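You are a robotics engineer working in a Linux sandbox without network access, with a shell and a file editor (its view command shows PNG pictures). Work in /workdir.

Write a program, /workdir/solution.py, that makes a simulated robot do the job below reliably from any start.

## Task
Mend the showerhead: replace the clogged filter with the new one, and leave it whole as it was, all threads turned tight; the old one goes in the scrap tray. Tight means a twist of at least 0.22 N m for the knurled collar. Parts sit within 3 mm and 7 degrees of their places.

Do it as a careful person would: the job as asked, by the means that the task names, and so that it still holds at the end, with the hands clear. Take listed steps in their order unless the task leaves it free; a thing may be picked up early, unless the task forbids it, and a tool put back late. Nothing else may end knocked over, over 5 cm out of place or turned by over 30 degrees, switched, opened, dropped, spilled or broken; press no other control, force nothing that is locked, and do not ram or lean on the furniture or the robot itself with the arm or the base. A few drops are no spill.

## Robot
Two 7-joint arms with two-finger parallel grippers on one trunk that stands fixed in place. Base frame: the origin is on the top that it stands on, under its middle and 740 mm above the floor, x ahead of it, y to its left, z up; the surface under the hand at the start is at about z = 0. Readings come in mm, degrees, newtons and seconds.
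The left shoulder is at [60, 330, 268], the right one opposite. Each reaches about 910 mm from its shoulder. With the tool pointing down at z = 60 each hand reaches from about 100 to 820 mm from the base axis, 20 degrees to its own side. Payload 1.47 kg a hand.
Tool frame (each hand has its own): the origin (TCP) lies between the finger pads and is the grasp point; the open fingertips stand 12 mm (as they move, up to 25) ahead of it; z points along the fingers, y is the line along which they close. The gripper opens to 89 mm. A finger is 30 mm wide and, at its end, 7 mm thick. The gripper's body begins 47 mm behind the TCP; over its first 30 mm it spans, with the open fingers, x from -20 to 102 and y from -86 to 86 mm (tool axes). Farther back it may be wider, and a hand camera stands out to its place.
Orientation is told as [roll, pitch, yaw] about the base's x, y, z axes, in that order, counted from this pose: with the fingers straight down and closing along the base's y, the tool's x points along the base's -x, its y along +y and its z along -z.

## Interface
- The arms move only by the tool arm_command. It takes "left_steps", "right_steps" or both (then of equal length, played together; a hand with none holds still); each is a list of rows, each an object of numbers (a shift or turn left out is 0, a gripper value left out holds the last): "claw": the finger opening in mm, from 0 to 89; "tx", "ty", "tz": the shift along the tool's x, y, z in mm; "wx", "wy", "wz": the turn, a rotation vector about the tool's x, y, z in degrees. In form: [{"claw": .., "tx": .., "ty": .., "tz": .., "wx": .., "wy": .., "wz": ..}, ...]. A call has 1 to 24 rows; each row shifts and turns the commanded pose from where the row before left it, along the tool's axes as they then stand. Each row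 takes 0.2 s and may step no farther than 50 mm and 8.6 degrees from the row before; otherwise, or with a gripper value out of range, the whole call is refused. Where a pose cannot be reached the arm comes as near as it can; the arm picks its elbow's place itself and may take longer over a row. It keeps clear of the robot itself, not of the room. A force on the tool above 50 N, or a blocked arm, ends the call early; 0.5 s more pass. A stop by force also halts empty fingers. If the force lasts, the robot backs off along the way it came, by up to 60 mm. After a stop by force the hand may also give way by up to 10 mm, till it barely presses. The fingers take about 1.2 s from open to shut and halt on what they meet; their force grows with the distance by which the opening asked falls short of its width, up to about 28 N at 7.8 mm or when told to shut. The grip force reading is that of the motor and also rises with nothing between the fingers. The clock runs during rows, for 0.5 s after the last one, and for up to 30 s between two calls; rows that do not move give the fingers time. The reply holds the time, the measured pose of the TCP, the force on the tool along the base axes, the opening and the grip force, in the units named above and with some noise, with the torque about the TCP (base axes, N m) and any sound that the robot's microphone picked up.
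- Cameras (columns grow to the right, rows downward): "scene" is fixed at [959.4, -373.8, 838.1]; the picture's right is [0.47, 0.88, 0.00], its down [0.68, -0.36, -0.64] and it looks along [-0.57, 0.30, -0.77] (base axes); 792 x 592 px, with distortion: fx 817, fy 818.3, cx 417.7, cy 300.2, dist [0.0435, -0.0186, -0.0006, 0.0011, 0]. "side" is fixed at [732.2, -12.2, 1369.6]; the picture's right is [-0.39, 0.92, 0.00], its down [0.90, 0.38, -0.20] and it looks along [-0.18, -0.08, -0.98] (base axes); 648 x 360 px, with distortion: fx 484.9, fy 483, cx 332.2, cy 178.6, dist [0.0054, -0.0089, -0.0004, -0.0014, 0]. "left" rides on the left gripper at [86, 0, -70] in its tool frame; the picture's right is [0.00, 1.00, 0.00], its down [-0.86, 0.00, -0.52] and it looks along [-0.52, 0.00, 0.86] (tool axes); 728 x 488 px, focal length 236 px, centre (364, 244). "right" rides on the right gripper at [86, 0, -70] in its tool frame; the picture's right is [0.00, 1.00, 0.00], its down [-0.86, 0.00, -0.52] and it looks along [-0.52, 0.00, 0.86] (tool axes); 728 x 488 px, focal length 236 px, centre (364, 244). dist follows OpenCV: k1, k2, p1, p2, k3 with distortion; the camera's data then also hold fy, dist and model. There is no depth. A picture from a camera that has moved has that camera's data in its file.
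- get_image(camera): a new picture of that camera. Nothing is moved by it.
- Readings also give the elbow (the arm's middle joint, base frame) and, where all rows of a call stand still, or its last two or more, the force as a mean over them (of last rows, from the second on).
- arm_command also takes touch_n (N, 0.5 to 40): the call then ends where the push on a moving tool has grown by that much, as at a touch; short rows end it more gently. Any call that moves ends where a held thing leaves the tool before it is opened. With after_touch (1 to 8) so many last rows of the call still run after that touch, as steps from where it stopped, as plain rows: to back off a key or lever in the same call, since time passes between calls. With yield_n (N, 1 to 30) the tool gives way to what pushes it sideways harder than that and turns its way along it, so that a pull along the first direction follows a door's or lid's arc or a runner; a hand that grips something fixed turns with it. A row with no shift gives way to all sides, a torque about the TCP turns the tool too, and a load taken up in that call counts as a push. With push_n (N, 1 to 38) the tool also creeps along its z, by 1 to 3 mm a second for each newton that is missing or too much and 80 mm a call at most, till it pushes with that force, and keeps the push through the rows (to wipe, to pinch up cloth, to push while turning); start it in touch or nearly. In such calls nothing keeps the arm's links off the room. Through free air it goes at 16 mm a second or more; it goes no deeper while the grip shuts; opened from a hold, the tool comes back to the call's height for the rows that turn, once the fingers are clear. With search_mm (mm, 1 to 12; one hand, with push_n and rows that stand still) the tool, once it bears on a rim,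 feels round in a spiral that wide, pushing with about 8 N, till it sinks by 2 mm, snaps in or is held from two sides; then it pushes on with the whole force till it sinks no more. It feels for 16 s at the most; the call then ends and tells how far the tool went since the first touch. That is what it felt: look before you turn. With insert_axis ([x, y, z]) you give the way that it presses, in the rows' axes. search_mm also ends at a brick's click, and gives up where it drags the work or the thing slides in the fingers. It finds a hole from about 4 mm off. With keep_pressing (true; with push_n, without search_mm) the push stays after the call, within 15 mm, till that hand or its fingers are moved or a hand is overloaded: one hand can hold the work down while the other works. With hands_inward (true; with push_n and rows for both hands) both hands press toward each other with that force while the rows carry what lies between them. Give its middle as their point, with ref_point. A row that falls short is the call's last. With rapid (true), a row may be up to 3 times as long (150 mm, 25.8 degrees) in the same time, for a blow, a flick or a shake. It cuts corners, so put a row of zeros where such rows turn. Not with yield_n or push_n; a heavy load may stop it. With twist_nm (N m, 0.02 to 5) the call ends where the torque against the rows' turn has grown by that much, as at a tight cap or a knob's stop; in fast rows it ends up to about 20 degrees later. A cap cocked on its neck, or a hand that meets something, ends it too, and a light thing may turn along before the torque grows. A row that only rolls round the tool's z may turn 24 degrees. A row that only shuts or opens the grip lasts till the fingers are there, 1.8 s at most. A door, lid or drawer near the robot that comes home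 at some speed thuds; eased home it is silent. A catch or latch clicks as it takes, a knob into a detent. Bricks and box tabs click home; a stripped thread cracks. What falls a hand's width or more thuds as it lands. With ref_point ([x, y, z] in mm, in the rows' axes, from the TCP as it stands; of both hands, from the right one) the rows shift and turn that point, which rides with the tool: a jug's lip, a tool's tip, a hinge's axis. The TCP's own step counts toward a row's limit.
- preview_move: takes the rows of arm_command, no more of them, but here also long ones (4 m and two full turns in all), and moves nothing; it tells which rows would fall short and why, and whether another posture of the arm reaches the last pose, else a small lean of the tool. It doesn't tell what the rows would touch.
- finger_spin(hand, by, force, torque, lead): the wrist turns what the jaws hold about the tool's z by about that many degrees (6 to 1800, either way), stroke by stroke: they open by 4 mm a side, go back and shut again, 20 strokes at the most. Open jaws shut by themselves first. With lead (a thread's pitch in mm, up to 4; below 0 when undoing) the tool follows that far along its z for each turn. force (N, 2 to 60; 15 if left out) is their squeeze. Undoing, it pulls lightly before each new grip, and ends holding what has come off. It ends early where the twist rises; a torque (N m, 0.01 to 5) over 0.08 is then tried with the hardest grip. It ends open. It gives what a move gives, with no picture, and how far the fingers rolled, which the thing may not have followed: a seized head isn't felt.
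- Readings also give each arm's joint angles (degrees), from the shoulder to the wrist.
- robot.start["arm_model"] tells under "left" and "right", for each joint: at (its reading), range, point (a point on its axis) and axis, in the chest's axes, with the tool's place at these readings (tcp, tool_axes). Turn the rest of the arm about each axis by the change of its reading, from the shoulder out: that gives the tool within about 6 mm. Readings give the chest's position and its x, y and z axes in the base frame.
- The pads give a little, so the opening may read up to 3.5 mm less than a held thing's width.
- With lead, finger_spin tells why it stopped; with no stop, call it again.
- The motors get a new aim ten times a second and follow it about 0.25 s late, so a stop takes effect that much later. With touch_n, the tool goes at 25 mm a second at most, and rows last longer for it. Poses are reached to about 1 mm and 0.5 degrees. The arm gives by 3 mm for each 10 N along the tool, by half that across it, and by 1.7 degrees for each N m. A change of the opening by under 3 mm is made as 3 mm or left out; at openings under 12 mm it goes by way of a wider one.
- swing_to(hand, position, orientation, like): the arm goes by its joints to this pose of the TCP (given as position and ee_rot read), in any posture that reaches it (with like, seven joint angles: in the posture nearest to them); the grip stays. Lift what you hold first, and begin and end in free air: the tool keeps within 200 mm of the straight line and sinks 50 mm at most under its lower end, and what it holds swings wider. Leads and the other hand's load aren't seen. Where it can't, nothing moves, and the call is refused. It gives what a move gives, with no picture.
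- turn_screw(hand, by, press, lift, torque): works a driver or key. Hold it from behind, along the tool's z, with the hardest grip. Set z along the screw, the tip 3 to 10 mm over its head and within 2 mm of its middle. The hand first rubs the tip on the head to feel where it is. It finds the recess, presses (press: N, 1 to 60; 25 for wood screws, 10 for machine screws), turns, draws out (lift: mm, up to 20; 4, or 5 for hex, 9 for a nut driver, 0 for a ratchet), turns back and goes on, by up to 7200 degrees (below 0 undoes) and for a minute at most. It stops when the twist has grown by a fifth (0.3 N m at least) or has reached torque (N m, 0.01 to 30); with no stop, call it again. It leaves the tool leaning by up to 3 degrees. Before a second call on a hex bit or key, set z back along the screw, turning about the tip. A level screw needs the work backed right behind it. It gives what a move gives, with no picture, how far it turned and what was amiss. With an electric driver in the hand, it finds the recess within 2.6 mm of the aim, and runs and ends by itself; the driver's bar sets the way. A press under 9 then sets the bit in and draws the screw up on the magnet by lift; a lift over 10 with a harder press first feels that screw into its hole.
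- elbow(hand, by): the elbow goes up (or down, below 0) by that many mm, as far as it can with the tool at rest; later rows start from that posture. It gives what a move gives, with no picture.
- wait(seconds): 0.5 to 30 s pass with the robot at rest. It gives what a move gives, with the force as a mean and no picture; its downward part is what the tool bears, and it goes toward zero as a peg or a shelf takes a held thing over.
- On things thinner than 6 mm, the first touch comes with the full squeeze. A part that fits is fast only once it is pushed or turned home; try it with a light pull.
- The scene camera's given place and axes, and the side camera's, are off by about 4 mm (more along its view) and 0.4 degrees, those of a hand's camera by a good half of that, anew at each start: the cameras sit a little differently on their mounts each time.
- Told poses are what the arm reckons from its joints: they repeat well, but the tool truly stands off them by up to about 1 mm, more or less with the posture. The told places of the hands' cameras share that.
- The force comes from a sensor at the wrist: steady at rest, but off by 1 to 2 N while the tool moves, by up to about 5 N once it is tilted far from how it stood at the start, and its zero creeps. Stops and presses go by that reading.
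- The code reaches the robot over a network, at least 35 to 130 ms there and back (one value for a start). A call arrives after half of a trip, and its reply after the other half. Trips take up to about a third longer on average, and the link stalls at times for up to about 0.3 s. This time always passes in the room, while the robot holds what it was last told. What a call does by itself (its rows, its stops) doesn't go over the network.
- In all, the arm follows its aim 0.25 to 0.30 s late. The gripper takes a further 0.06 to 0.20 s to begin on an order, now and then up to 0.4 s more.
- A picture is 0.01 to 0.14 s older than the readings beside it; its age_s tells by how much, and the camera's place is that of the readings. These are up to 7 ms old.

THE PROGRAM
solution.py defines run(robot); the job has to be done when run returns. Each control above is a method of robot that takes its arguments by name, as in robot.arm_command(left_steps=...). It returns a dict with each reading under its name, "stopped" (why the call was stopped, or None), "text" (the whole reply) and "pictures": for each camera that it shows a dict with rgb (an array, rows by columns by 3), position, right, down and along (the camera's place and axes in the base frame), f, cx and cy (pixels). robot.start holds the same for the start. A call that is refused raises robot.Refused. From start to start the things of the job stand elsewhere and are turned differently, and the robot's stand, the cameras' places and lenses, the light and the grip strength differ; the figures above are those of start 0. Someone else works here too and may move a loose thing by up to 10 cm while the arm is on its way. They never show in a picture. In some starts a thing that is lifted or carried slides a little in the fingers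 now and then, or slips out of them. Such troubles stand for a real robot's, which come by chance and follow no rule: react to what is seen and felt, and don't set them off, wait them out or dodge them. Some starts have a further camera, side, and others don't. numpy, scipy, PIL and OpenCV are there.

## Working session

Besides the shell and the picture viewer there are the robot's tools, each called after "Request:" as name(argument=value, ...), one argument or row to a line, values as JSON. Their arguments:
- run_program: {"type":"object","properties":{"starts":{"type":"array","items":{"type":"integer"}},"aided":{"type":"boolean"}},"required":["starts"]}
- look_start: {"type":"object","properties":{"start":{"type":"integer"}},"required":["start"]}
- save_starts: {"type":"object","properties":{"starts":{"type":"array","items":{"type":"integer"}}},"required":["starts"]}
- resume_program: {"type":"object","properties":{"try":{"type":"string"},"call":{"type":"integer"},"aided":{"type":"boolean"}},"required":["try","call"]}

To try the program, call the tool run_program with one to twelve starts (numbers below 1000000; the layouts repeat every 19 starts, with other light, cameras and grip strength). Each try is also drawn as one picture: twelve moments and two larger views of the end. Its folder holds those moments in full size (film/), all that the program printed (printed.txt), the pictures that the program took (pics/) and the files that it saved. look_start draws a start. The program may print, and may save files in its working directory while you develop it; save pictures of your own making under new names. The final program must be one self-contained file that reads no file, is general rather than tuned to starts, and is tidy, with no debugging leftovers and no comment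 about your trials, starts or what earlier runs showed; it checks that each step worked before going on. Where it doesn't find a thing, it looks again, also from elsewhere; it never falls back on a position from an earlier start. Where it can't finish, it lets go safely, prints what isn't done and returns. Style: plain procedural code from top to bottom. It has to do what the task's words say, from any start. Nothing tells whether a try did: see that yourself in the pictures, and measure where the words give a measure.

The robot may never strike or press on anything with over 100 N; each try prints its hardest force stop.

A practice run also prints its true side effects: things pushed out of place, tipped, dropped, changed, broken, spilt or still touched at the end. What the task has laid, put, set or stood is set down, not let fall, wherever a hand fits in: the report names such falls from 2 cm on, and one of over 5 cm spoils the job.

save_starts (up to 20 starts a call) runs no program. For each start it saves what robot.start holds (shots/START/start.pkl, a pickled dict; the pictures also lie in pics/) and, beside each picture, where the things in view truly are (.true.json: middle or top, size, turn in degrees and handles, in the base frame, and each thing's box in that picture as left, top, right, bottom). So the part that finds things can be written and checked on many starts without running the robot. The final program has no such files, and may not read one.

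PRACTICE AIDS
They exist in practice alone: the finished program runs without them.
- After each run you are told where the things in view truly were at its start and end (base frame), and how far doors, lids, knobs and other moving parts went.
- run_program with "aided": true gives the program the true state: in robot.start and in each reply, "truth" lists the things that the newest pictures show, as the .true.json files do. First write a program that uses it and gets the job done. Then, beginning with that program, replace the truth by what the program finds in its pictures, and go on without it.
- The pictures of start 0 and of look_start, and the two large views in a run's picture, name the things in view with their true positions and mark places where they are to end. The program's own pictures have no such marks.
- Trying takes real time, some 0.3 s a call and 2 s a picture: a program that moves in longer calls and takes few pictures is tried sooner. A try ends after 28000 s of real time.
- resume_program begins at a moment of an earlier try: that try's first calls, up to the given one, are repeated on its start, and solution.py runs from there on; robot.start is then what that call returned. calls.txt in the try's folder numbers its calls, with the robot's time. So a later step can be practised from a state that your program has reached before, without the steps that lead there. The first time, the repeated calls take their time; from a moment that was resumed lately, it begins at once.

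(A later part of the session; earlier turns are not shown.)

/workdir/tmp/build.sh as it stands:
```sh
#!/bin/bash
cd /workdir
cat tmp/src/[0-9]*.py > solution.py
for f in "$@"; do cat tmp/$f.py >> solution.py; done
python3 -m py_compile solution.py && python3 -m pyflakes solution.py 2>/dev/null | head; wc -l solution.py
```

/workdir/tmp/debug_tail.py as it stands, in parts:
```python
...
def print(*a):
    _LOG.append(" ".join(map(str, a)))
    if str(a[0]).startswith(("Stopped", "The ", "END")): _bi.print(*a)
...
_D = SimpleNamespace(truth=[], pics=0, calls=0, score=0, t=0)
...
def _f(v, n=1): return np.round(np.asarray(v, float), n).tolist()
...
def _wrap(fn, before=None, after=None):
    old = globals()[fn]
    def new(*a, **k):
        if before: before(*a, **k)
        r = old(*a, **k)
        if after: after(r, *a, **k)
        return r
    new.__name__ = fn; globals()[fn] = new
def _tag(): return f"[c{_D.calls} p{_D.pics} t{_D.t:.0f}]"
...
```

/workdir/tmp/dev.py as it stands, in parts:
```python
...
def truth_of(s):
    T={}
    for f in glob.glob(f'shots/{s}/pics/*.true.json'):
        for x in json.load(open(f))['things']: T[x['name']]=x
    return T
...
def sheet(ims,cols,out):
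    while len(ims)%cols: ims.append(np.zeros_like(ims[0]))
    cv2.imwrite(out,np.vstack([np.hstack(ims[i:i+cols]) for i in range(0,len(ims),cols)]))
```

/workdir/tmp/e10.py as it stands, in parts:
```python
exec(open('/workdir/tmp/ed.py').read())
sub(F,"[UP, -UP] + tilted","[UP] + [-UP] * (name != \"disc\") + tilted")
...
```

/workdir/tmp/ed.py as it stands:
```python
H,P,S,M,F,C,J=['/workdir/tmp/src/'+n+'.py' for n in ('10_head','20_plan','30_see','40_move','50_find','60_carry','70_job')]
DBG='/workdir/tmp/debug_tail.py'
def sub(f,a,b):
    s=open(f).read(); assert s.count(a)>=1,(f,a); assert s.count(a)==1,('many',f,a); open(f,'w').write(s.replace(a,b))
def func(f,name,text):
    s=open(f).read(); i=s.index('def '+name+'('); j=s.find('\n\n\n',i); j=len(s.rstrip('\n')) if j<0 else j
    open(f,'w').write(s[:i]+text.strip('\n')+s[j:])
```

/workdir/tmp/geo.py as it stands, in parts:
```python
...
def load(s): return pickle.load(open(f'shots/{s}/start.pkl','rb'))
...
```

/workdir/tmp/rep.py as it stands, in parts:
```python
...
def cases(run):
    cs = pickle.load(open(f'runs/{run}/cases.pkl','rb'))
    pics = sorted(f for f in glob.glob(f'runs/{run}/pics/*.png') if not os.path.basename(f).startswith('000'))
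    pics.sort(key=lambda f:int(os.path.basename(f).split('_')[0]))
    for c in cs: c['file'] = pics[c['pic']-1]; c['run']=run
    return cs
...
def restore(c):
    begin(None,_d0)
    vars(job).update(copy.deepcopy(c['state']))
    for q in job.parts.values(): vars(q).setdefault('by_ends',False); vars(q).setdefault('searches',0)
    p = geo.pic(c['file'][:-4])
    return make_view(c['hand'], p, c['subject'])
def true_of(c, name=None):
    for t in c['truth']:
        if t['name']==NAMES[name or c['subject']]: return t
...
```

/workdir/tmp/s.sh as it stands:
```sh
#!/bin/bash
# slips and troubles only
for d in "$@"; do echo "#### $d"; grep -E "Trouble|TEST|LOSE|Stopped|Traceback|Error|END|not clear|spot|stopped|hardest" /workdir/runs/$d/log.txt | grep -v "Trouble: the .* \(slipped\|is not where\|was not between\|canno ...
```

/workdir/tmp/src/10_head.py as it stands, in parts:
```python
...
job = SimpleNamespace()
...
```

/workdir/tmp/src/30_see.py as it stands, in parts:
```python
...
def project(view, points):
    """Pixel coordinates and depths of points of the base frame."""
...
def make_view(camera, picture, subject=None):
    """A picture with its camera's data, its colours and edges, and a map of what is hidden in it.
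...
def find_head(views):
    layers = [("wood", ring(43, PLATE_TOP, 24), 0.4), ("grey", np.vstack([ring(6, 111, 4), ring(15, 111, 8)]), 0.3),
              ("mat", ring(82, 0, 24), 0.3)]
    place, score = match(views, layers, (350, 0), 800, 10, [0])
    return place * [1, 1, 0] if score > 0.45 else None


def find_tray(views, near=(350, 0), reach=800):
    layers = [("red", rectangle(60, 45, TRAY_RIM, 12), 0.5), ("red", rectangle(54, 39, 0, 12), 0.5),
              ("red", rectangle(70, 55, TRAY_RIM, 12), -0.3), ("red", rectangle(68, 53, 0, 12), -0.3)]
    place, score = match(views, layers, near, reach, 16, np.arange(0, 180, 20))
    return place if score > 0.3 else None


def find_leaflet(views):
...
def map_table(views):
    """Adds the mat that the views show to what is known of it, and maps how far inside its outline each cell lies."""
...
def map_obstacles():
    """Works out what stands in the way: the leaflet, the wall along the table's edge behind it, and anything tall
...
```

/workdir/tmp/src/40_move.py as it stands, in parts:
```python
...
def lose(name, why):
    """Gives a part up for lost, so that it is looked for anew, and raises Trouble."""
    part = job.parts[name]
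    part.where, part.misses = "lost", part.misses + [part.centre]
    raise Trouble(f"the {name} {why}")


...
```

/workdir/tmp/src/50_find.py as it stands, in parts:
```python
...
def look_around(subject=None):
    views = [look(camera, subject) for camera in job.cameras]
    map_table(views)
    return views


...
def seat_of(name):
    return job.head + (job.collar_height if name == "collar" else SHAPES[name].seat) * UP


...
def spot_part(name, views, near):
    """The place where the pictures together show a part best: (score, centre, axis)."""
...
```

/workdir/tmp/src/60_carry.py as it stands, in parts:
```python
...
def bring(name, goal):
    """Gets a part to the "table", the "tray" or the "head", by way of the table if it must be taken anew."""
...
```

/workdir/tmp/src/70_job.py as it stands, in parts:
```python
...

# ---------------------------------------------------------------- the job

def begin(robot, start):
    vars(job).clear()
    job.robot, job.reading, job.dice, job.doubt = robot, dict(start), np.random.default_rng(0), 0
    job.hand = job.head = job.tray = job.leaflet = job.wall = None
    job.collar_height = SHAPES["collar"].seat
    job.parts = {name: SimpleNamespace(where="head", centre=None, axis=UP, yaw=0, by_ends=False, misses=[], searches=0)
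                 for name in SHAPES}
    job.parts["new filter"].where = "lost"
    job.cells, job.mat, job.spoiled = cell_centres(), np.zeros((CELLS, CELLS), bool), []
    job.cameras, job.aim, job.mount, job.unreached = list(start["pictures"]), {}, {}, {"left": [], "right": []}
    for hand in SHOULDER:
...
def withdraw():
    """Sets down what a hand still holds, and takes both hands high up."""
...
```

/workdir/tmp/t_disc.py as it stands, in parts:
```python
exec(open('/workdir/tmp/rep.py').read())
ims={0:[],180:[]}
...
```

View /workdir/tmp/m100.png

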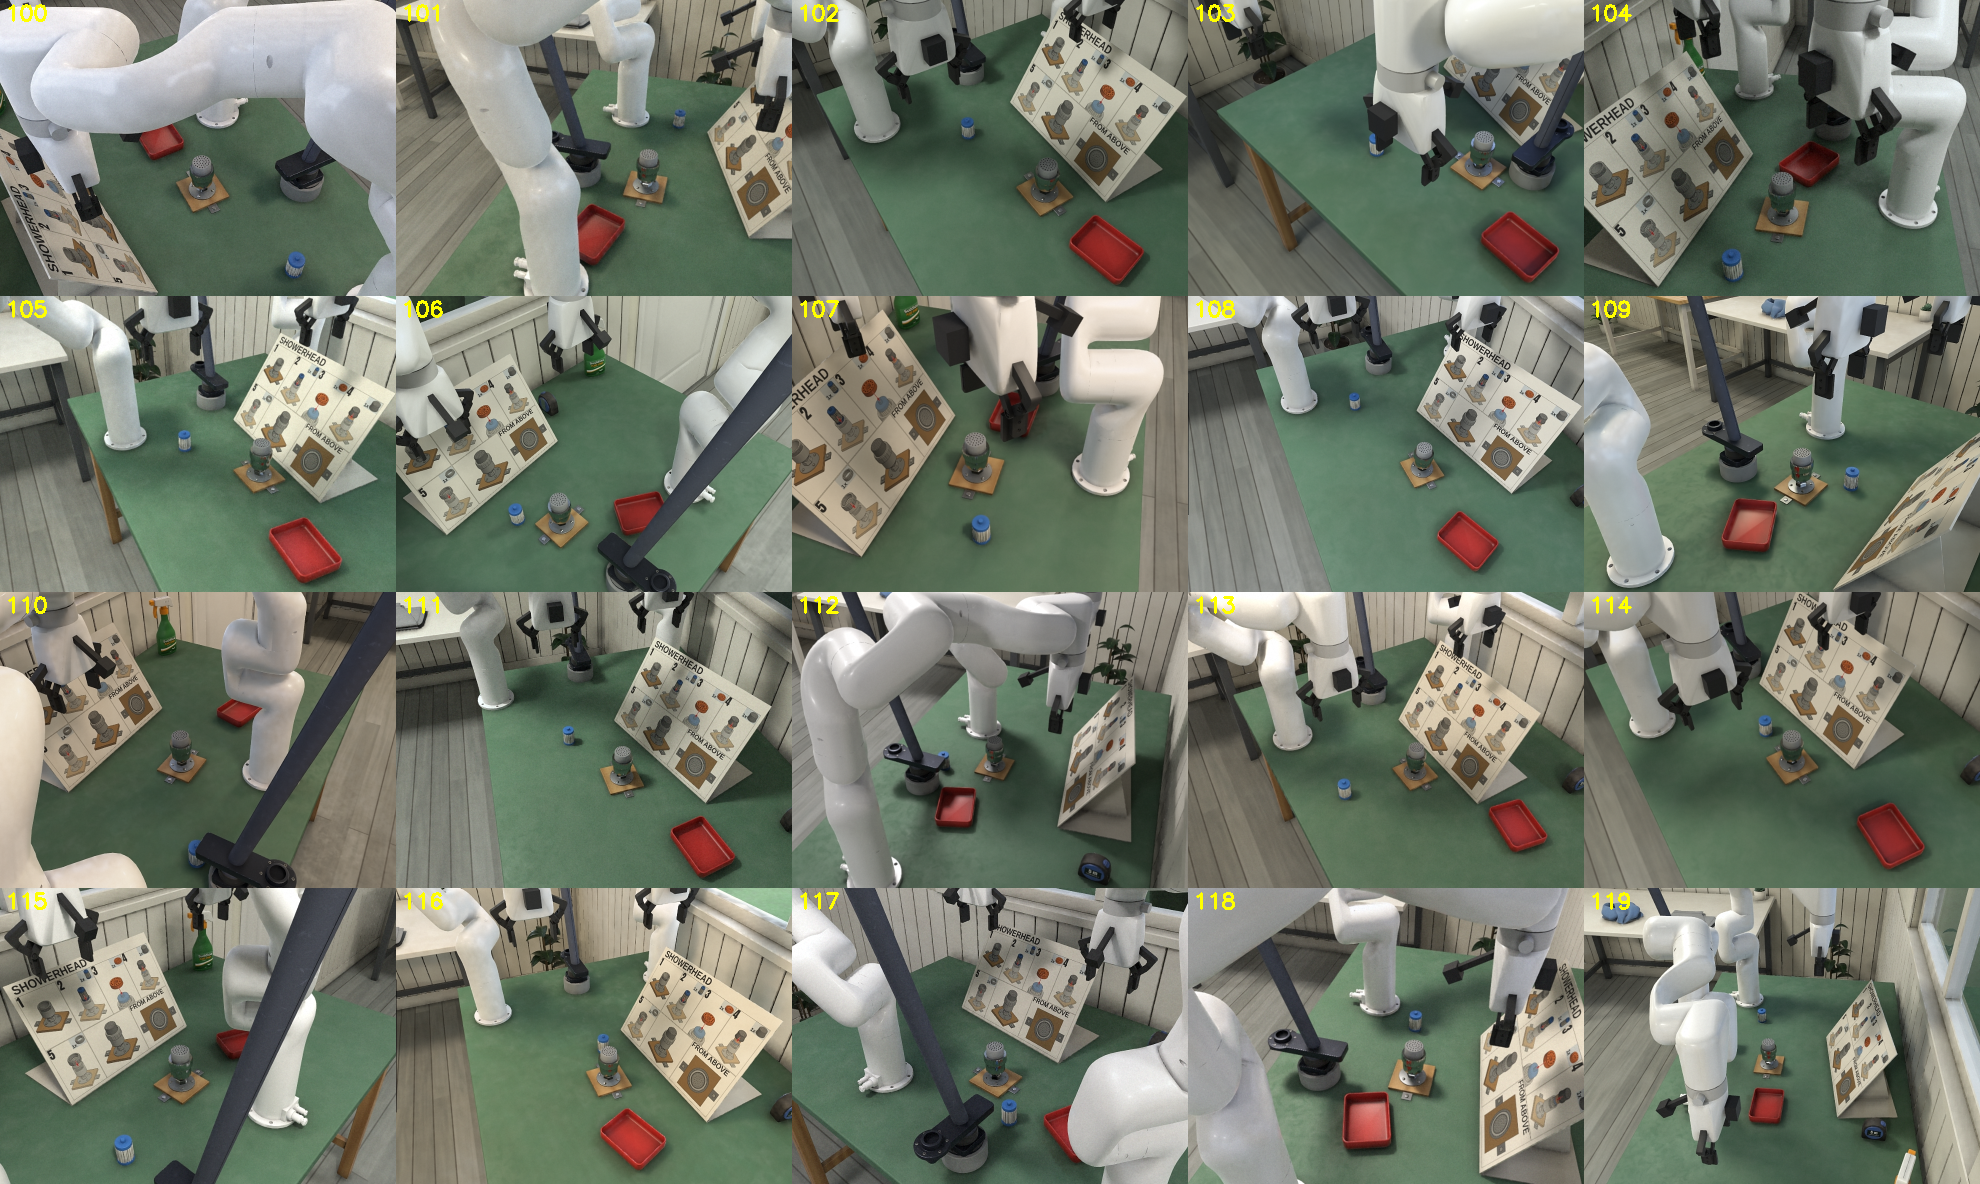

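```bash
cd /workdir; cat > tmp/t_first.py <<'E'
exec(open('/workdir/tmp/dev.py').read())
for s in map(int,sys.argv[1:]):
    d=pickle.load(open(f'shots/{s}/start.pkl','rb')); T=truth_of(s)
    for drop in (0,1):
        st=dict(d); st['pictures']={k:v for k,v in d['pictures'].items() if not(drop and k=='side')}
        begin(None,st)
        first=[make_view(c,p) for c,p in st['pictures'].items()]
        map_table(first)
        job.head,job.leaflet,job.tray=find_head(first),find_leaflet(first),find_tray(first)
        def e(v,name,key='centre'):
            if name not in T: return 'n/a'
            return None if v is None else round(float(np.linalg.norm(v[:2]-np.array(T[name][key][:2]))),1)
        out=[s,s%19,'noside' if drop else 'side  ','head',e(job.head,'spray face'),'tray',e(job.tray,'scrap tray','top'),'leaf',e(job.leaflet,'leaflet')]
        if job.head is not None and job.tray is not None:
            for n in ("collar","face","disc","old filter"): job.parts[n].centre=seat_of(n)
            map_obstacles()
            views=[make_view(c,p,'new filter') for c,p in st['pictures'].items()]
            sc,c,a=spot_part('new filter',views,None)
            out+=['filter',round(float(sc),2),e(c,'new filter'),None if a is None else round(a[2],1)]
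        print(*out,flush=True)
E
(python3 tmp/t_first.py $(seq 100 109) > tmp/a.txt 2>&1 &  python3 tmp/t_first.py $(seq 110 119) > tmp/b.txt 2>&1; wait); cat tmp/a.txt tmp/b.txt
```

```text
Traceback (most recent call last):
  File "/workdir/tmp/t_first.py", line 13, in <module>
    out=[s,s%19,'noside' if drop else 'side  ','head',e(job.head,'spray face'),'tray',e(job.tray,'scrap tray','top'),'leaf',e(job.leaflet,'leaflet')]
                                                                                      ~^^^^^^^^^^^^^^^^^^^^^^^^^^^^^
  File "/workdir/tmp/t_first.py", line 12, in e
    return None if v is None else round(float(np.linalg.norm(v[:2]-np.array(T[name][key][:2]))),1)
                                                                            ~~~~~~~^^^^^
KeyError: 'top'
Traceback (most recent call last):
  File "/workdir/tmp/t_first.py", line 13, in <module>
    out=[s,s%19,'noside' if drop else 'side  ','head',e(job.head,'spray face'),'tray',e(job.tray,'scrap tray','top'),'leaf',e(job.leaflet,'leaflet')]
                                                                                      ~^^^^^^^^^^^^^^^^^^^^^^^^^^^^^
  File "/workdir/tmp/t_first.py", line 12, in e
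    return None if v is None else round(float(np.linalg.norm(v[:2]-np.array(T[name][key][:2]))),1)
                                                                            ~~~~~~~^^^^^
KeyError: 'top'
```

```bash
cd /workdir; cat shots/100/pics/000_scene.true.json | head -c 1500; sed -i "s/T\[name\]\[key\]\[:2\]/next(v for k,v in T[name].items() if isinstance(v,list) and len(v)==3 and k!='size')[:2]/" tmp/t_first.py; (python3 tmp/t_first.py $(seq 100 109) > tmp/a.txt 2>&1 &  python3 tmp/t_first.py $(seq 110 119) > tmp/b.txt 2>&1; wait); cat tmp/a.txt tmp/b.txt
```

```text
{"time_s": 0.0, "things": [{"name": "new filter", "centre": [147.0, 178.0, 30.0], "size": [36.0, 36.0, 60.0], "yaw": -47.0, "tilt": 0, "foot_top_z": [0.0, 60.0], "box": [570, 503, 611, 557]}, {"name": "spray face", "centre": [225.0, -100.0, 96.0], "size": [49.0, 49.0, 30.0], "yaw": -90.0, "tilt": 0, "foot_top_z": [81.0, 112.0], "box": [384, 310, 423, 352]}, {"name": "knurled collar", "centre": [225.0, -100.0, 79.0], "size": [58.0, 58.0, 20.0], "yaw": -90.0, "tilt": 0, "foot_top_z": [69.0, 89.0], "box": [379, 325, 429, 366]}, {"name": "scrap tray", "top": [254.0, -310.0, 4.0], "size": [124.0, 94.0], "yaw": -88.0}, {"name": "leaflet", "centre": [548.0, -103.0, 133.0], "size": [420.0, 193.0, 265.0], "yaw": -82.0, "tilt": 0, "foot_top_z": [0.0, 265.0], "box": [-4, 255, 316, 614]}, {"name": "tape measure", "centre": [595.0, -380.0, 33.0], "size": [72.0, 32.0, 67.0], "yaw": -3.0, "tilt": 1, "foot_top_z": [0.0, 67.0]}, {"name": "small spray bottle", "centre": [635.0, -640.0, 112.0], "size": [99.0, 52.0, 225.0], "yaw": -110.0, "tilt": 0, "foot_top_z": [0.0, 225.0], "box": [-3, 173, 13, 234]}, {"name": "scrap tray", "centre": [254.0, -310.0, 14.0], "size": [130.0, 100.0, 28.0], "yaw": -88.0, "tilt": 0, "foot_top_z":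 [0.0, 28.0], "box": [278, 247, 368, 320]}]}100 5 side   head 5.6 tray 7.2 leaf 6.3 filter 0.54 2.8 1.0
100 5 noside head 2.8 tray 7.2 leaf 1.9 filter 0.46 5.8 -1.0
101 6 side   head 5.0 tray 4.2 leaf 1.6 filter 0.48 0.0 1.0
101 6 noside head 6.2 tray 11.4 leaf 1.6 filter 0.41 7.6 1.0
102 7 side   head 2.8 tray 6.4 leaf 5.1 filter 0.7 1.4 1.0
102 7 noside head 2.8 tray 3.6 leaf 5.1 filter 0.68 1.4 1.0
103 8 side   head 7.3 tray 7.8 leaf n/a filter 0.19 2.0 -1.0
103 8 noside head 15.8 tray 15.3 leaf n/a filter 0.0 None None
104 9 side   head 5.3 tray 1.0 leaf 5.9 filter 0.65 4.0 1.0
104 9 noside head 5.3 tray 1.0 leaf 5.9 filter 0.65 4.0 1.0
105 10 side   head 1.2 tray 3.2 leaf 3.8 filter 0.64 7.1 1.0
105 10 noside head 1.2 tray 3.2 leaf 10.7 filter 0.63 5.1 1.0
106 11 side   head 4.0 tray 4.5 leaf 2.1 filter 0.7 2.2 1.0
106 11 noside head 2.8 tray 8.9 leaf 2.1 filter 0.7 2.8 1.0
107 12 side   head 2.1 tray 2.8 leaf 1.0 filter 0.66 3.2 1.0
107 12 noside head 1.8 tray None leaf 9.9
108 13 side   head 7.6 tray 4.1 leaf 6.7 filter 0.68 6.4 1.0
108 13 noside head 7.6 tray 12.0 leaf 9.5 filter 0.68 1.4 1.0
109 14 side   head 3.8 tray 2.0 leaf 5.2 filter 0.68 5.4 1.0
109 14 noside head 3.8 tray 2.0 leaf 5.2 filter 0.66 4.0 1.0
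110 15 side   head 2.5 tray 4.2 leaf 6.1 filter 0.45 10.6 1.0
110 15 noside head 2.5 tray 4.2 leaf 6.1 filter 0.0 None None
111 16 side   head 4.0 tray 6.7 leaf 1.8 filter 0.63 3.6 1.0
111 16 noside head 4.0 tray 12.0 leaf 1.8 filter 0.61 2.2 1.0
112 17 side   head 3.5 tray 4.1 leaf 4.4 filter 0.43 10.4 1.0
112 17 noside head 3.8 tray 10.0 leaf 4.4 filter 0.18 562.0 0.0
113 18 side   head 6.7 tray 3.2 leaf 6.7 filter 0.63 5.4 1.0
113 18 noside head 8.0 tray 9.9 leaf 12.4 filter 0.63 5.4 1.0
114 0 side   head 1.2 tray 4.5 leaf 6.3 filter 0.63 2.0 1.0
114 0 noside head 1.2 tray 4.5 leaf 6.3 filter 0.6 2.0 1.0
115 1 side   head 1.2 tray 4.2 leaf 5.0 filter 0.6 5.8 1.0
115 1 noside head 4.0 tray 4.2 leaf 5.3 filter 0.56 1.4 1.0
116 2 side   head 3.5 tray 1.4 leaf 8.2 filter 0.6 5.0 1.0
116 2 noside head 4.5 tray 5.1 leaf 8.2 filter 0.58 5.0 1.0
117 3 side   head 1.8 tray 2.2 leaf 5.0 filter 0.6 2.2 1.0
117 3 noside head 1.8 tray 1.0 leaf 5.0 filter 0.51 1.4 -1.0
118 4 side   head 1.2 tray 2.0 leaf 6.9 filter 0.71 2.2 1.0
118 4 noside head 4.5 tray 4.5 leaf 8.6 filter 0.69 2.2 1.0
119 5 side   head 6.4 tray 2.0 leaf 1.9 filter 0.48 7.6 1.0
119 5 noside head 6.4 tray 4.5 leaf 1.9 filter 0.39 7.6 1.0
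```

```bash
cd /workdir; cat > tmp/t_moved.py <<'E'
import pickle,glob,numpy as np
from types import SimpleNamespace
for f in sorted(glob.glob('runs/*/cases.pkl')):
    try: C=pickle.load(open(f,'rb'))
    except Exception as e: print(f,e); continue
    last={}
    for c in C:
        for t in c['truth']:
            if 'centre' not in t: continue
            n=t['name']; p=np.array(t['centre'])
            key={'knurled collar':'collar','spray face':'face','diffuser disc':'disc','clogged filter':'old filter','new filter':'new filter'}.get(n)
            w=c['state']['parts'][key].where if key else None
            if n in last and np.linalg.norm(p-last[n][0])>12 and (key is None or (w in('table','tray','lost') and last[n][2] in ('table','tray') and abs(p[2]-last[n][0][2])<2)):
                print(f.split('/')[1],n,last[n][0],'->',p,'pics',last[n][1],c['pic'],last[n][2],w,c['subject'])
            last[n]=(p,c['pic'],w)
E
python3 tmp/t_moved.py
```

```text
022_start3 new filter [134. -16.  30.] -> [ 64. -84.  30.] pics 26 27 table table new filter
024_start1 new filter [210. -17.  30.] -> [242.  76.  30.] pics 29 30 table table new filter
024_start10 knurled collar [ 497. -172.   10.] -> [ 439. -214.   10.] pics 40 41 table table collar
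024_start10 knurled collar [ 439. -214.   10.] -> [ 412. -194.   10.] pics 47 52 table table collar
026_start11 new filter [319.  70.  30.] -> [305. 122.  30.] pics 26 27 table table new filter
026_start12 spray face [228. 291.  15.] -> [ 29. 199.  15.] pics 37 46 table table face
026_start14 knurled collar [296. -22.  10.] -> [306.  42.  10.] pics 54 59 table table collar
027_start13 new filter [ 385. -134.   17.] -> [ 315. -142.   17.] pics 33 34 table table new filter
027_start13 spray face [596.  -3.  15.] -> [ 392. -150.   15.] pics 75 80 table table face
027_start13 knurled collar [ 596. -171.   10.] -> [ 584. -182.   10.] pics 87 92 table table collar
027_start15 new filter [ 94. -16.  30.] -> [125.  76.  30.] pics 29 30 table table new filter
027_start15 new filter [125.  76.  30.] -> [ 404. -152.   30.] pics 36 41 table table new filter
027_start15 diffuser disc [ 250. -106.    5.] -> [292. -81.   5.] pics 46 51 table table disc
027_start15 spray face [ 396. -337.   15.] -> [ 328. -147.   15.] pics 123 128 table table face
027_start15 knurled collar [ 397. -337.   10.] -> [ 328. -148.   10.] pics 123 128 table table face
030_start0 spray face [ 375. -195.   15.] -> [ 335. -226.   15.] pics 30 31 table table face
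031_start24 clogged filter [ 230. -195.   30.] -> [ 242. -224.   30.] pics 42 47 table table old filter
031_start26 diffuser disc [ 548. -195.    5.] -> [ 602. -189.    5.] pics 49 50 table table disc
031_start26 diffuser disc [ 602. -189.    5.] -> [ 615. -181.    5.] pics 58 63 table table disc
```

```bash
cd /workdir; ls runs | tail -3; wc -l solution.py tmp/src/*.py; grep -n "def withdraw" -A 45 tmp/src/70_job.py; ls /tmp/bash_jobs.*/ | tail -3; pgrep -fa python | head
```

```text
031_start24
031_start25
031_start26
  1638 solution.py
   136 tmp/src/10_head.py
   228 tmp/src/20_plan.py
   392 tmp/src/30_see.py
   192 tmp/src/40_move.py
   203 tmp/src/50_find.py
   286 tmp/src/60_carry.py
   201 tmp/src/70_job.py
  3276 total
161:def withdraw():
162-    """Sets down what a hand still holds, and takes both hands high up."""
163-    for hand in SHOULDER:
164-        name = held_by(hand)
165-        try:
166-            if name:
167-                persist(3, bring, name, "table")
168-        except GiveUp:
169-            if held_by(hand):
170-                leave(name, "lost")
171-                move(hand, raised(job.aim[hand], -job.aim[hand][2]), step=5, touch_n=4)
172-                set_jaws(hand, opening_for(name))
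173-    persist(3, get_clear)
174-    for hand in SHOULDER:
175-        if job.aim[hand][2] < 280:
176-            look_toward(hand, job.head)
177-
178-
179-def run(robot):
180-    begin(robot, robot.start)
181-    steps = [("finding the showerhead and the tray", 1, survey, robot.start),
182-             ("finding the new filter", 3, search, "new filter"),
183-             ("choosing a hand", 4, choose_hand),
184-             ("measuring the showerhead", 3, calibrate),
185-             ("taking the collar off", 15, bring, "collar", "table"),
186-             ("taking the spray face off", 15, bring, "face", "table"),
187-             ("taking the diffuser disc off", 15, bring, "disc", "table"),
188-             ("putting the clogged filter in the scrap tray", 15, bring, "old filter", "tray"),
189-             ("putting the showerhead together with the new filter", 40, put_together)]
190-    try:
191-        while steps:
192-            persist(*steps[0][1:])
193-            steps.pop(0)
194-    except GiveUp as reason:
195-        print(f"Stopped, as {reason}. Not done: {'; '.join(step[0] for step in steps)}.")
196-    try:
197-        withdraw()
198-    except (Trouble, GiveUp) as reason:
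199-        print(f"The hands are not clear: {reason}.")
200-    if not steps:
201-        print("The new filter is in, the showerhead is whole and tight, and the clogged filter is in the scrap tray.")
331b1c4c613e
```

```bash
cd /workdir; python3 - <<'E'
exec(open('/workdir/tmp/ed.py').read())
sub(J,'''# ---------------------------------------------------------------- the job

''','''# ---------------------------------------------------------------- the job

def check_tray():
    """Looks whether the scrap tray still stands where the clogged filter went; if not, sees to that filter anew."""
    tray = find_tray(look_around(), job.tray, 144)
    if job.parts["old filter"].where == "tray" and tray is not None and np.linalg.norm((tray - job.tray)[:2]) > 25:
        job.tray = tray
        lose("old filter", "may have been moved with the scrap tray")
    bring("old filter", "tray")


''')
sub(J,'''             ("putting the showerhead together with the new filter", 40, put_together)]
''','''             ("putting the showerhead together with the new filter", 30, put_together),
             ("making sure that the clogged filter is still in the scrap tray", 6, check_tray)]
''')
sub(J,'''    except GiveUp as reason:
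        print(f"Stopped, as {reason}. Not done: {'; '.join(step[0] for step in steps)}.")
    try:
        withdraw()
    except (Trouble, GiveUp) as reason:
''','''    except Exception as reason:
        print(f"Stopped: {reason}. Not done: {'; '.join(step[0] for step in steps)}.")
    try:
        withdraw()
    except Exception as reason:
''')
E
cat > tmp/noside_tail.py <<'E'


# ================================================================ practice only: no side camera
_run2 = run
def run(robot):
    robot.start["pictures"].pop("side", None)
    _run2(robot)
E
cat >> tmp/debug_tail.py <<'E'
_wrap("find_tray", after=lambda r, *a, **k: print("   tray", _tag(), None if r is None else _f(r), "was", None if job.tray is None else _f(job.tray), [t.get("top") for t in _D.truth if t["name"] == "scrap tray"]))
import traceback as _tb
_persist0 = persist
def persist(*a):
    try: return _persist0(*a)
    except (GiveUp, Trouble): raise
    except Exception:
        print("Traceback", _tb.format_exc()); raise
E
tmp/build.sh debug_tail slip_tail noside_tail
```

```text
1767 solution.py
```

Request:
run_program(
  starts=[27,28,29,30,31,32,33,34,35],
  aided=true,
)

```text
start 27: the program ran to its end; ended at 603 s after 330 calls; force stops 0; side effects: none; picture: runs/033_start27/film.png
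truly, at the start (base frame, mm): new filter middle [216.0, -322.0, 30.0], turned 167.0 degrees; spray face middle [75.0, -100.0, 96.0], turned 90.0 degrees; knurled collar middle [75.0, -100.0, 79.0], turned 90.0 degrees; scrap tray top [196.0, 97.0, 4.0], turned 86.0 degrees; scrap tray middle [196.0, 97.0, 14.0], turned 86.0 degrees
truly, at the end (base frame, mm): new filter middle [76.0, -100.0, 74.0], turned 146.0 degrees; spray face middle [75.0, -100.0, 96.0], turned 133.0 degrees; knurled collar middle [75.0, -100.0, 79.0], turned 143.0 degrees; clogged filter middle [193.0, 94.0, 34.0], turned 93.0 degrees; scrap tray top [196.0, 97.0, 4.0], turned 86.0 degrees; leaflet middle [-218.0, -222.0, 133.0], turned 71.0 degrees; scrap tray middle [196.0, 97.0, 14.0], turned 86.0 degrees; tape measure middle [-295.0, 180.0, 33.0], turned 177.0 degrees
The collar is tightened with 0.68 N m.
The new filter is in, the showerhead is whole and tight, and the clogged filter is in the scrap tray.
END [c330 p57 t603] cpu 105

start 28: the program ran to its end; ended at 638 s after 343 calls; force stops 0; side effects: none; picture: runs/033_start28/film.png
truly, at the start (base frame, mm): new filter middle [458.0, 262.0, 30.0], turned 102.0 degrees; spray face middle [301.0, 194.0, 96.0], turned -135.0 degrees; knurled collar middle [301.0, 194.0, 79.0], turned -135.0 degrees; scrap tray top [153.0, 94.0, 4.0], turned -165.0 degrees; leaflet middle [468.0, 9.0, 133.0], turned -145.0 degrees; scrap tray middle [153.0, 94.0, 14.0], turned -165.0 degrees
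truly, at the end (base frame, mm): spray face middle [300.0, 195.0, 96.0], turned -136.0 degrees; knurled collar middle [301.0, 194.0, 79.0], turned -26.0 degrees; clogged filter middle [152.0, 97.0, 34.0], turned -115.0 degrees; scrap tray top [153.0, 94.0, 4.0], turned -165.0 degrees; leaflet middle [468.0, 9.0, 133.0], turned -145.0 degrees; tape measure middle [364.0, -265.0, 33.0], turned -48.0 degrees; scrap tray middle [153.0, 94.0, 14.0], turned -165.0 degrees
truly, parts that move: small spray bottle trigger turns from 0 (shut) to 20 (open) degrees: -0 at the start, -0 to -0 on the way, -0 at the end
The collar is tightened with 0.63 N m.
The new filter is in, the showerhead is whole and tight, and the clogged filter is in the scrap tray.
END [c343 p59 t638] cpu 111

start 29: the program ran to its end; ended at 664 s after 360 calls; force stops 0; side effects: none; picture: runs/033_start29/film.png
truly, at the start (base frame, mm): new filter middle [194.0, -194.0, 30.0], turned -49.0 degrees; spray face middle [400.0, -75.0, 96.0], turned 0.0 degrees; knurled collar middle [400.0, -75.0, 79.0], turned 0.0 degrees; scrap tray top [649.0, -135.0, 4.0], turned -5.0 degrees; leaflet middle [347.0, 99.0, 133.0], turned -2.0 degrees; scrap tray middle [649.0, -135.0, 14.0], turned -5.0 degrees
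truly, at the end (base frame, mm): new filter middle [400.0, -74.0, 74.0], turned -49.0 degrees; spray face middle [400.0, -75.0, 96.0], turned -1.0 degrees; knurled collar middle [400.0, -75.0, 79.0], turned 108.0 degrees; clogged filter middle [644.0, -128.0, 34.0], turned 2.0 degrees; scrap tray top [649.0, -135.0, 4.0], turned -5.0 degrees; scrap tray middle [649.0, -135.0, 14.0], turned -5.0 degrees; leaflet middle [347.0, 99.0, 133.0], turned -2.0 degrees; tape measure middle [681.0, 295.0, 33.0], turned 87.0 degrees
The collar is tightened with 0.50 N m.
The new filter is in, the showerhead is whole and tight, and the clogged filter is in the scrap tray.
END [c360 p69 t664] cpu 127

start 30: the program ran to its end; ended at 495 s after 254 calls; force stops 0; side effects: none; picture: runs/033_start30/film.png
truly, at the start (base frame, mm): new filter middle [319.0, 69.0, 30.0], turned -45.0 degrees; spray face middle [225.0, 0.0, 96.0], turned -90.0 degrees; knurled collar middle [225.0, 0.0, 79.0], turned -90.0 degrees; scrap tray top [88.0, -162.0, 4.0], turned -123.0 degrees; leaflet middle [532.0, 22.0, 133.0], turned -84.0 degrees; tape measure middle [595.0, -280.0, 33.0], turned -3.0 degrees; scrap tray middle [88.0, -162.0, 14.0], turned -123.0 degrees
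truly, at the end (base frame, mm): new filter middle [319.0, 69.0, 30.0], turned -45.0 degrees; diffuser disc middle [297.0, 167.0, 5.0], turned -91.0 degrees; spray face middle [225.0, -192.0, 15.0], turned -96.0 degrees; knurled collar middle [321.0, -97.0, 10.0], turned 31.0 degrees; clogged filter middle [135.0, -141.0, 33.0], turned -87.0 degrees; scrap tray top [90.0, -162.0, 4.0], turned -123.0 degrees; leaflet middle [532.0, 22.0, 133.0], turned -84.0 degrees; scrap tray middle [90.0, -162.0, 14.0], turned -123.0 degrees
truly, parts that move: small spray bottle trigger turns from 0 (shut) to 20 (open) degrees: -0 at the start, -0 to -0 on the way, -0 at the end
Stopped: the old filter was not found. Not done: putting the clogged filter in the scrap tray; putting the showerhead together with the new filter; making sure that the clogged filter is still in the scrap tray.
END [c254 p62 t494] cpu 146

start 31: the program ran to its end; ended at 904 s after 477 calls; force stops 0; side effects: none; picture: runs/033_start31/film.png
truly, at the start (base frame, mm): new filter middle [367.0, 342.0, 30.0], turned -140.0 degrees; spray face middle [301.0, 194.0, 96.0], turned -135.0 degrees; knurled collar middle [301.0, 194.0, 79.0], turned -135.0 degrees; scrap tray top [132.0, 78.0, 4.0], turned -137.0 degrees; leaflet middle [485.0, 61.0, 133.0], turned -140.0 degrees; tape measure middle [364.0, -265.0, 33.0], turned -48.0 degrees
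truly, at the end (base frame, mm): new filter middle [301.0, 195.0, 74.0], turned -140.0 degrees; spray face middle [300.0, 195.0, 96.0], turned -158.0 degrees; knurled collar middle [301.0, 194.0, 79.0], turned -23.0 degrees; clogged filter middle [134.0, 85.0, 34.0], turned -135.0 degrees; scrap tray top [132.0, 78.0, 4.0], turned -137.0 degrees; leaflet middle [485.0, 61.0, 133.0], turned -140.0 degrees; scrap tray middle [132.0, 78.0, 14.0], turned -137.0 degrees
truly, parts that move: small spray bottle trigger turns from 0 (shut) to 20 (open) degrees: -0 at the start, -0 to -0 on the way, -0 at the end
The collar is tightened with 0.53 N m.
The new filter is in, the showerhead is whole and tight, and the clogged filter is in the scrap tray.
END [c477 p76 t904] cpu 190

start 32: the program ran to its end; ended at 469 s after 240 calls; force stops 0; side effects: none; picture: runs/033_start32/film.png
truly, at the start (base frame, mm): new filter middle [167.0, -162.0, 30.0], turned -67.0 degrees; spray face middle [500.0, -75.0, 96.0], turned 0.0 degrees; knurled collar middle [500.0, -75.0, 79.0], turned 0.0 degrees; scrap tray top [751.0, -78.0, 4.0], turned 20.0 degrees; leaflet middle [457.0, 165.0, 133.0], turned 13.0 degrees
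truly, at the end (base frame, mm): new filter middle [167.0, -162.0, 30.0], turned -67.0 degrees; diffuser disc middle [380.0, -51.0, 5.0], turned 1.0 degrees; spray face middle [596.0, -3.0, 15.0], turned 1.0 degrees; knurled collar middle [403.0, -172.0, 10.0], turned 122.0 degrees; clogged filter middle [713.0, -74.0, 21.0], turned -124.0 degrees; scrap tray top [749.0, -74.0, 4.0], turned 21.0 degrees; leaflet middle [457.0, 165.0, 133.0], turned 13.0 degrees; tape measure middle [781.0, 295.0, 33.0], turned 87.0 degrees; small spray bottle trigger middle [1011.0, 345.0, 180.0], turned to -0.0 degrees (shut 0.0, open 20.0)
truly, parts that move: small spray bottle trigger turns from 0 (shut) to 20 (open) degrees: -0 at the start, -0 to -0 on the way, -0 at the end
Stopped: the old filter was not found. Not done: putting the clogged filter in the scrap tray; putting the showerhead together with the new filter; making sure that the clogged filter is still in the scrap tray.
END [c240 p59 t469] cpu 134

start 33: the program ran to its end; ended at 613 s after 350 calls; force stops 0; side effects: none; picture: runs/033_start33/film.png
truly, at the start (base frame, mm): new filter middle [272.0, 133.0, 30.0], turned -155.0 degrees; spray face middle [175.0, 50.0, 96.0], turned -90.0 degrees; knurled collar middle [175.0, 50.0, 79.0], turned -90.0 degrees; scrap tray top [172.0, -130.0, 4.0], turned -58.0 degrees; leaflet middle [492.0, 64.0, 133.0], turned -89.0 degrees; tape measure middle [545.0, -230.0, 33.0], turned -3.0 degrees; scrap tray middle [172.0, -130.0, 14.0], turned -58.0 degrees
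truly, at the end (base frame, mm): new filter middle [165.0, 40.0, 97.0], turned 168.0 degrees; diffuser disc middle [175.0, 170.0, 5.0], turned -90.0 degrees; spray face middle [80.0, 122.0, 15.0], turned -110.0 degrees; knurled collar middle [295.0, -22.0, 10.0], turned 5.0 degrees; clogged filter middle [202.0, -155.0, 21.0], turned -108.0 degrees; scrap tray top [177.0, -130.0, 4.0], turned -58.0 degrees; leaflet middle [492.0, 64.0, 133.0], turned -89.0 degrees; tape measure middle [545.0, -230.0, 33.0], turned -3.0 degrees; scrap tray middle [177.0, -130.0, 14.0], turned -58.0 degrees
truly, parts that move: small spray bottle trigger turns from 0 (shut) to 20 (open) degrees: -0 at the start, -0 to -0 on the way, -0 at the end
Stopped: the new filter was not found. Not done: putting the showerhead together with the new filter; making sure that the clogged filter is still in the scrap tray.
END [c350 p88 t612] cpu 168

start 34: the program ran to its end; ended at 710 s after 370 calls; force stops 0; side effects: none; picture: runs/033_start34/film.png
truly, at the start (base frame, mm): new filter middle [94.0, -16.0, 30.0], turned 52.0 degrees; spray face middle [275.0, -250.0, 96.0], turned -90.0 degrees; knurled collar middle [275.0, -250.0, 79.0], turned -90.0 degrees; scrap tray top [237.0, -547.0, 4.0], turned -103.0 degrees; scrap tray middle [237.0, -547.0, 14.0], turned -103.0 degrees; leaflet middle [573.0, -241.0, 133.0], turned -91.0 degrees; tape measure middle [645.0, -530.0, 33.0], turned -3.0 degrees
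truly, at the end (base frame, mm): new filter middle [276.0, -251.0, 74.0], turned 52.0 degrees; spray face middle [275.0, -251.0, 96.0], turned -101.0 degrees; knurled collar middle [275.0, -250.0, 79.0], turned 21.0 degrees; clogged filter middle [282.0, -509.0, 35.0], turned -61.0 degrees; scrap tray top [242.0, -545.0, 4.0], turned -105.0 degrees; leaflet middle [573.0, -241.0, 133.0], turned -91.0 degrees; tape measure middle [645.0, -530.0, 33.0], turned -3.0 degrees
truly, parts that move: small spray bottle trigger turns from 0 (shut) to 20 (open) degrees: -0 at the start, -0 to -0 on the way, -0 at the end
The collar is tightened with 0.43 N m.
The new filter is in, the showerhead is whole and tight, and the clogged filter is in the scrap tray.
END [c370 p68 t710] cpu 137

start 35: the program ran to its end; ended at 599 s after 305 calls; force stops 0; side effects: none; picture: runs/033_start35/film.png
truly, at the start (base frame, mm): new filter middle [355.0, -132.0, 30.0], turned -26.0 degrees; spray face middle [550.0, -25.0, 96.0], turned 0.0 degrees; knurled collar middle [550.0, -25.0, 79.0], turned 0.0 degrees; scrap tray top [820.0, 82.0, 4.0], turned 8.0 degrees; leaflet middle [475.0, 190.0, 133.0], turned 17.0 degrees
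truly, at the end (base frame, mm): new filter middle [551.0, -25.0, 74.0], turned -27.0 degrees; spray face middle [551.0, -25.0, 96.0], turned -1.0 degrees; knurled collar middle [550.0, -25.0, 79.0], turned 111.0 degrees; clogged filter middle [822.0, 78.0, 34.0], turned 18.0 degrees; scrap tray top [820.0, 82.0, 4.0], turned 8.0 degrees; leaflet middle [475.0, 190.0, 133.0], turned 17.0 degrees
truly, parts that move: small spray bottle trigger turns from 0 (shut) to 20 (open) degrees: -0 at the start, -0 to -0 on the way, -0 at the end
The collar is tightened with 0.46 N m.
The new filter is in, the showerhead is whole and tight, and the clogged filter is in the scrap tray.
END [c305 p52 t599] cpu 96
```

```bash
cd /workdir; tmp/s.sh 033_start30 033_start32 033_start33; cat tmp/rep.py; cat tmp/w.sh
```

```text
#### 033_start30
spot [c13] new filter 0.65 ([316,73,30],[0,0,1])
TEST SLIP [c141] old filter [96,-147,90] pitch 0
spot [c146] old filter 0.22 ([129,-149,21.5],[-0.92,0.38,0])
spot [c156] old filter 0.19 ([145,-131,34],[-0,-0,-1])
spot [c164] old filter 0.21 ([159,-136,34],[-0,-0,-1])
spot [c171] old filter 0.2 ([123,-147,21.5],[-1,0,0])
spot [c178] old filter 0.22 ([135,-124,21.5],[-0.38,-0.92,0])
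spot [c185] old filter 0.23 ([262,32,30],[-0,-0,-1])
LOSE [c190] old filter absent [0.23,0.32] [262,32,30] TRUE [135,-141,33] tilt 61
spot [c197] old filter 0.18 ([156,-143,34],[0,0,1])
spot [c204] old filter 0.16 ([218,-51,27.5],[-0.71,0.71,0])
spot [c211] old filter 0.23 ([162,-136,34],[0,0,1])
LOSE [c222] old filter absent [0.27,0.35] [159.7,-138.7,36.6] TRUE [135,-141,33] tilt 61
spot [c229] old filter 0.22 ([741,-407,17.5],[-0.71,-0.71,0])
spot [c238] old filter 0.24 ([218,-38,27.5],[-1,0,0])
LOSE [c245] old filter absent [0.26,0.4] [218,-38,27.5] TRUE [135,-141,33] tilt 61
spot [c254] old filter 0.16 ([148,-151,21.5],[-0.71,0.71,0])
Stopped: the old filter was not found. Not done: putting the clogged filter in the scrap tray; putting the showerhead together wit
END [c254] cpu 146
#### 033_start32
spot [c16] new filter 0.51 ([165,-160,30],[0,0,1])
TEST SLIP [c140] old filter [754,-74,89] pitch 15
spot [c145] old filter 0.26 ([712,-77,21.5],[0.71,-0.71,0])
spot [c153] old filter 0.26 ([544,261,30],[-0,-0,-1])
spot [c160] old filter 0.24 ([713,-77,21.5],[-0.71,0.71,0])
spot [c167] old filter 0.26 ([715,-66,21.5],[-0.71,0.71,0])
LOSE [c173] old filter absent [0.28,0.37] [715,-66,21.5] TRUE [713,-74,21] tilt 91
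spot [c182] old filter 0.2 ([634,259,17.5],[-0.38,0.92,0])
spot [c189] old filter 0.2 ([634,258,17.5],[-0.38,0.92,0])
spot [c196] old filter 0.29 ([1185,28,17.5],[-0.38,0.92,0])
spot [c205] old filter 0.23 ([753,417,17.5],[1,0,0])
spot [c214] old filter 0.2 ([634,256,17.5],[-0.38,0.92,0])
spot [c222] old filter 0.21 ([634,259,17.5],[-0.38,0.92,0])
spot [c230] old filter 0.25 ([631,222,17.5],[-0.92,-0.38,0])
spot [c239] old filter 0.23 ([546,266,30],[-0,-0,-1])
Stopped: the old filter was not found. Not done: putting the clogged filter in the scrap tray; putting the showerhead together wit
END [c240] cpu 134
#### 033_start33
spot [c13] new filter 0.56 ([268,134,30],[0,0,1])
TEST SLIP [c137] old filter [173,-134,90] pitch 0
spot [c142] old filter 0.36 ([193,-159,21.5],[0.92,-0.38,0])
LOSE [c147] old filter absent [0.35,0.31] [193,-159,21.5] TRUE [202,-155,21] tilt 91
spot [c155] old filter 0.22 ([567,-120,17.5],[-0,-1,0])
spot [c162] old filter 0.23 ([556,-119,17.5],[-0,-1,0])
spot [c169] old filter 0.18 ([197,-158,21.5],[-1,0,0])
spot [c176] old filter 0.18 ([149,64,40],[-0,-0,-1])
spot [c183] old filter 0.22 ([180,-178,21.5],[-0.38,-0.92,0])
TEST SLIP [c221] new filter [167,29,158] pitch 0
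LOSE [c228] new filter absent [0.09,0.32] [174.8,50.1,74] TRUE [165,40,97] tilt 66
spot [c231] new filter 0.0 False
LOSE [c236] new filter absent [0.07,0.22] [174.8,50.1,74] TRUE [165,40,97] tilt 66
spot [c247] new filter 0.04 ([107,83,17.5],[-0.92,-0.38,0])
spot [c254] new filter 0.11 ([63,53,17.5],[0.38,0.92,0])
spot [c261] new filter 0.05 ([222,-11,17.5],[-0.38,-0.92,0])
LOSE [c269] new filter absent [0.06,0.24] [174.8,50.1,74] TRUE [165,40,97] tilt 66
spot [c277] new filter 0.27 ([537,-233,17.5],[0.92,-0.38,0])
LOSE [c283] new filter absent [0.1,0.21] [174.8,50.1,74] TRUE [165,40,97] tilt 66
spot [c293] new filter 0.13 ([540,-194,17.5],[-0,-1,0])
spot [c300] new filter 0.04 ([221,-10,17.5],[-0.38,-0.92,0])
spot [c307] new filter 0.07 ([102,27,17.5],[-0.38,-0.92,0])
LOSE [c315] new filter absent [0.15,0.27] [174.8,50.1,74] TRUE [165,40,97] tilt 66
spot [c322] new filter 0.11 ([544,-256,17.5],[0.38,0.92,0])
LOSE [c328] new filter absent [0.11,0.23] [174.8,50.1,74] TRUE [165,40,97] tilt 66
spot [c336] new filter 0.04 ([221,-10,17.5],[-0.38,-0.92,0])
spot [c343] new filter 0.2 ([571,-229,30],[0,0,1])
spot [c350] new filter 0.14 ([63,57,17.5],[0.71,0.71,0])
Stopped: the new filter was not found. Not done: putting the showerhead together with the new filter; making sure that the clogged
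END [c350] cpu 168
exec(open('/workdir/tmp/dev.py').read())
import copy
NAMES = {"collar": "knurled collar", "face": "spray face", "disc": "diffuser disc", "old filter": "clogged filter", "new filter": "new filter"}
def cases(run):
    cs = pickle.load(open(f'runs/{run}/cases.pkl','rb'))
    pics = sorted(f for f in glob.glob(f'runs/{run}/pics/*.png') if not os.path.basename(f).startswith('000'))
    pics.sort(key=lambda f:int(os.path.basename(f).split('_')[0]))
    for c in cs: c['file'] = pics[c['pic']-1]; c['run']=run
    return cs
_d0 = geo.load(0)
def restore(c):
    begin(None,_d0)
    vars(job).update(copy.deepcopy(c['state']))
    for q in job.parts.values(): vars(q).setdefault('by_ends',False); vars(q).setdefault('searches',0)
    p = geo.pic(c['file'][:-4])
    return make_view(c['hand'], p, c['subject'])
def true_of(c, name=None):
    for t in c['truth']:
        if t['name']==NAMES[name or c['subject']]: return t
def restore_full(c, s):
    d=geo.load(s); begin(None,d)
    views=[make_view(k,p) for k,p in d['pictures'].items()]
    map_table(views); vars(job).update(copy.deepcopy(c['state']))
    for f in sorted(glob.glob(f"runs/{c['run']}/pics/*.png"), key=lambda f:int(os.path.basename(f).split('_')[0]))[4:12]:
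        cam=f[:-4].split('_')[-1]
        p=geo.pic(f[:-4])
        if cam in SHOULDER:
            A=np.array([p['right'],p['down'],p['along']]).T@job.mount[cam][1]
            job.reading[cam+'_position']=list(np.array(p['position'])-A@job.mount[cam][0])
            map_table([make_view(cam,p)])
    vars(job).update(copy.deepcopy(c['state'])); map_obstacles()
#!/bin/bash
# w.sh run fromcall tocall
awk -v a=$2 -v b=$3 '{ if (match($0,/\[c[0-9]+/)) c=substr($0,RSTART+2,RLENGTH-2)+0; if (c>=a && c<=b) print }' /workdir/runs/$1/log.txt | grep -v "stops so far" | sed 's/ off \[.*\] j / j /; s/ goal .* w / w /; s/\.0\([],]\)/\1/g; s/, /,/g; s/^ *//' | cut -c1-${4:-170}
```

```bash
cd /workdir; cat > tmp/t_show.py <<'E'
exec(open('/workdir/tmp/rep.py').read())
def true_pose(t):
    # tilt/yaw only give the axis loosely; just use the middle
    return np.array(t['centre'],float)
ims=[]
for run,name in (a.split(':') for a in sys.argv[1:]):
    cs=cases(run); T=[true_of(c,name) for c in cs if true_of(c,name)][-1]; mid=true_pose(T)
    pics=sorted(glob.glob(f'runs/{run}/pics/*.png'),key=lambda f:int(os.path.basename(f).split('_')[0]))
    restore(cs[-1]); got=[]
    for f in pics[::-1]:
        p=geo.pic(f[:-4]); v=SimpleNamespace(eye=np.array(p['position']),axes=np.array([p['right'],p['down'],p['along']]),distortion=p.get('dist'),fx=p['f'],fy=p.get('fy',p['f']),cx=p['cx'],cy=p['cy'])
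        (u,w),d=project(v,mid); h=int(75*v.fx/d)
        im=np.asarray(p['rgb'],np.uint8)[...,::-1]
        if d>20 and 10<u<im.shape[1]-10 and 10<w<im.shape[0]-10:
            im=cv2.copyMakeBorder(im,h,h,h,h,0)[int(w):int(w)+2*h,int(u):int(u)+2*h]
            im=cv2.resize(im,(260,260),interpolation=cv2.INTER_CUBIC); cv2.putText(im,os.path.basename(f)[:-4]+f' d{d:.0f}',(3,12),0,.42,(0,255,255),1)
            got.append((d*(1+0.0*len(got)),im))
        if len(got)>=26: break
    got.sort(key=lambda g:g[0]); ims+=[g[1] for g in got[:5]]+[got[len(got)//2][1],got[-1][1]]
sheet(ims,7,'tmp/o.png')
E
python3 tmp/t_show.py "033_start30:old filter" "033_start32:old filter" "033_start33:new filter" "033_start33:old filter"
```

```text
(no output)
```

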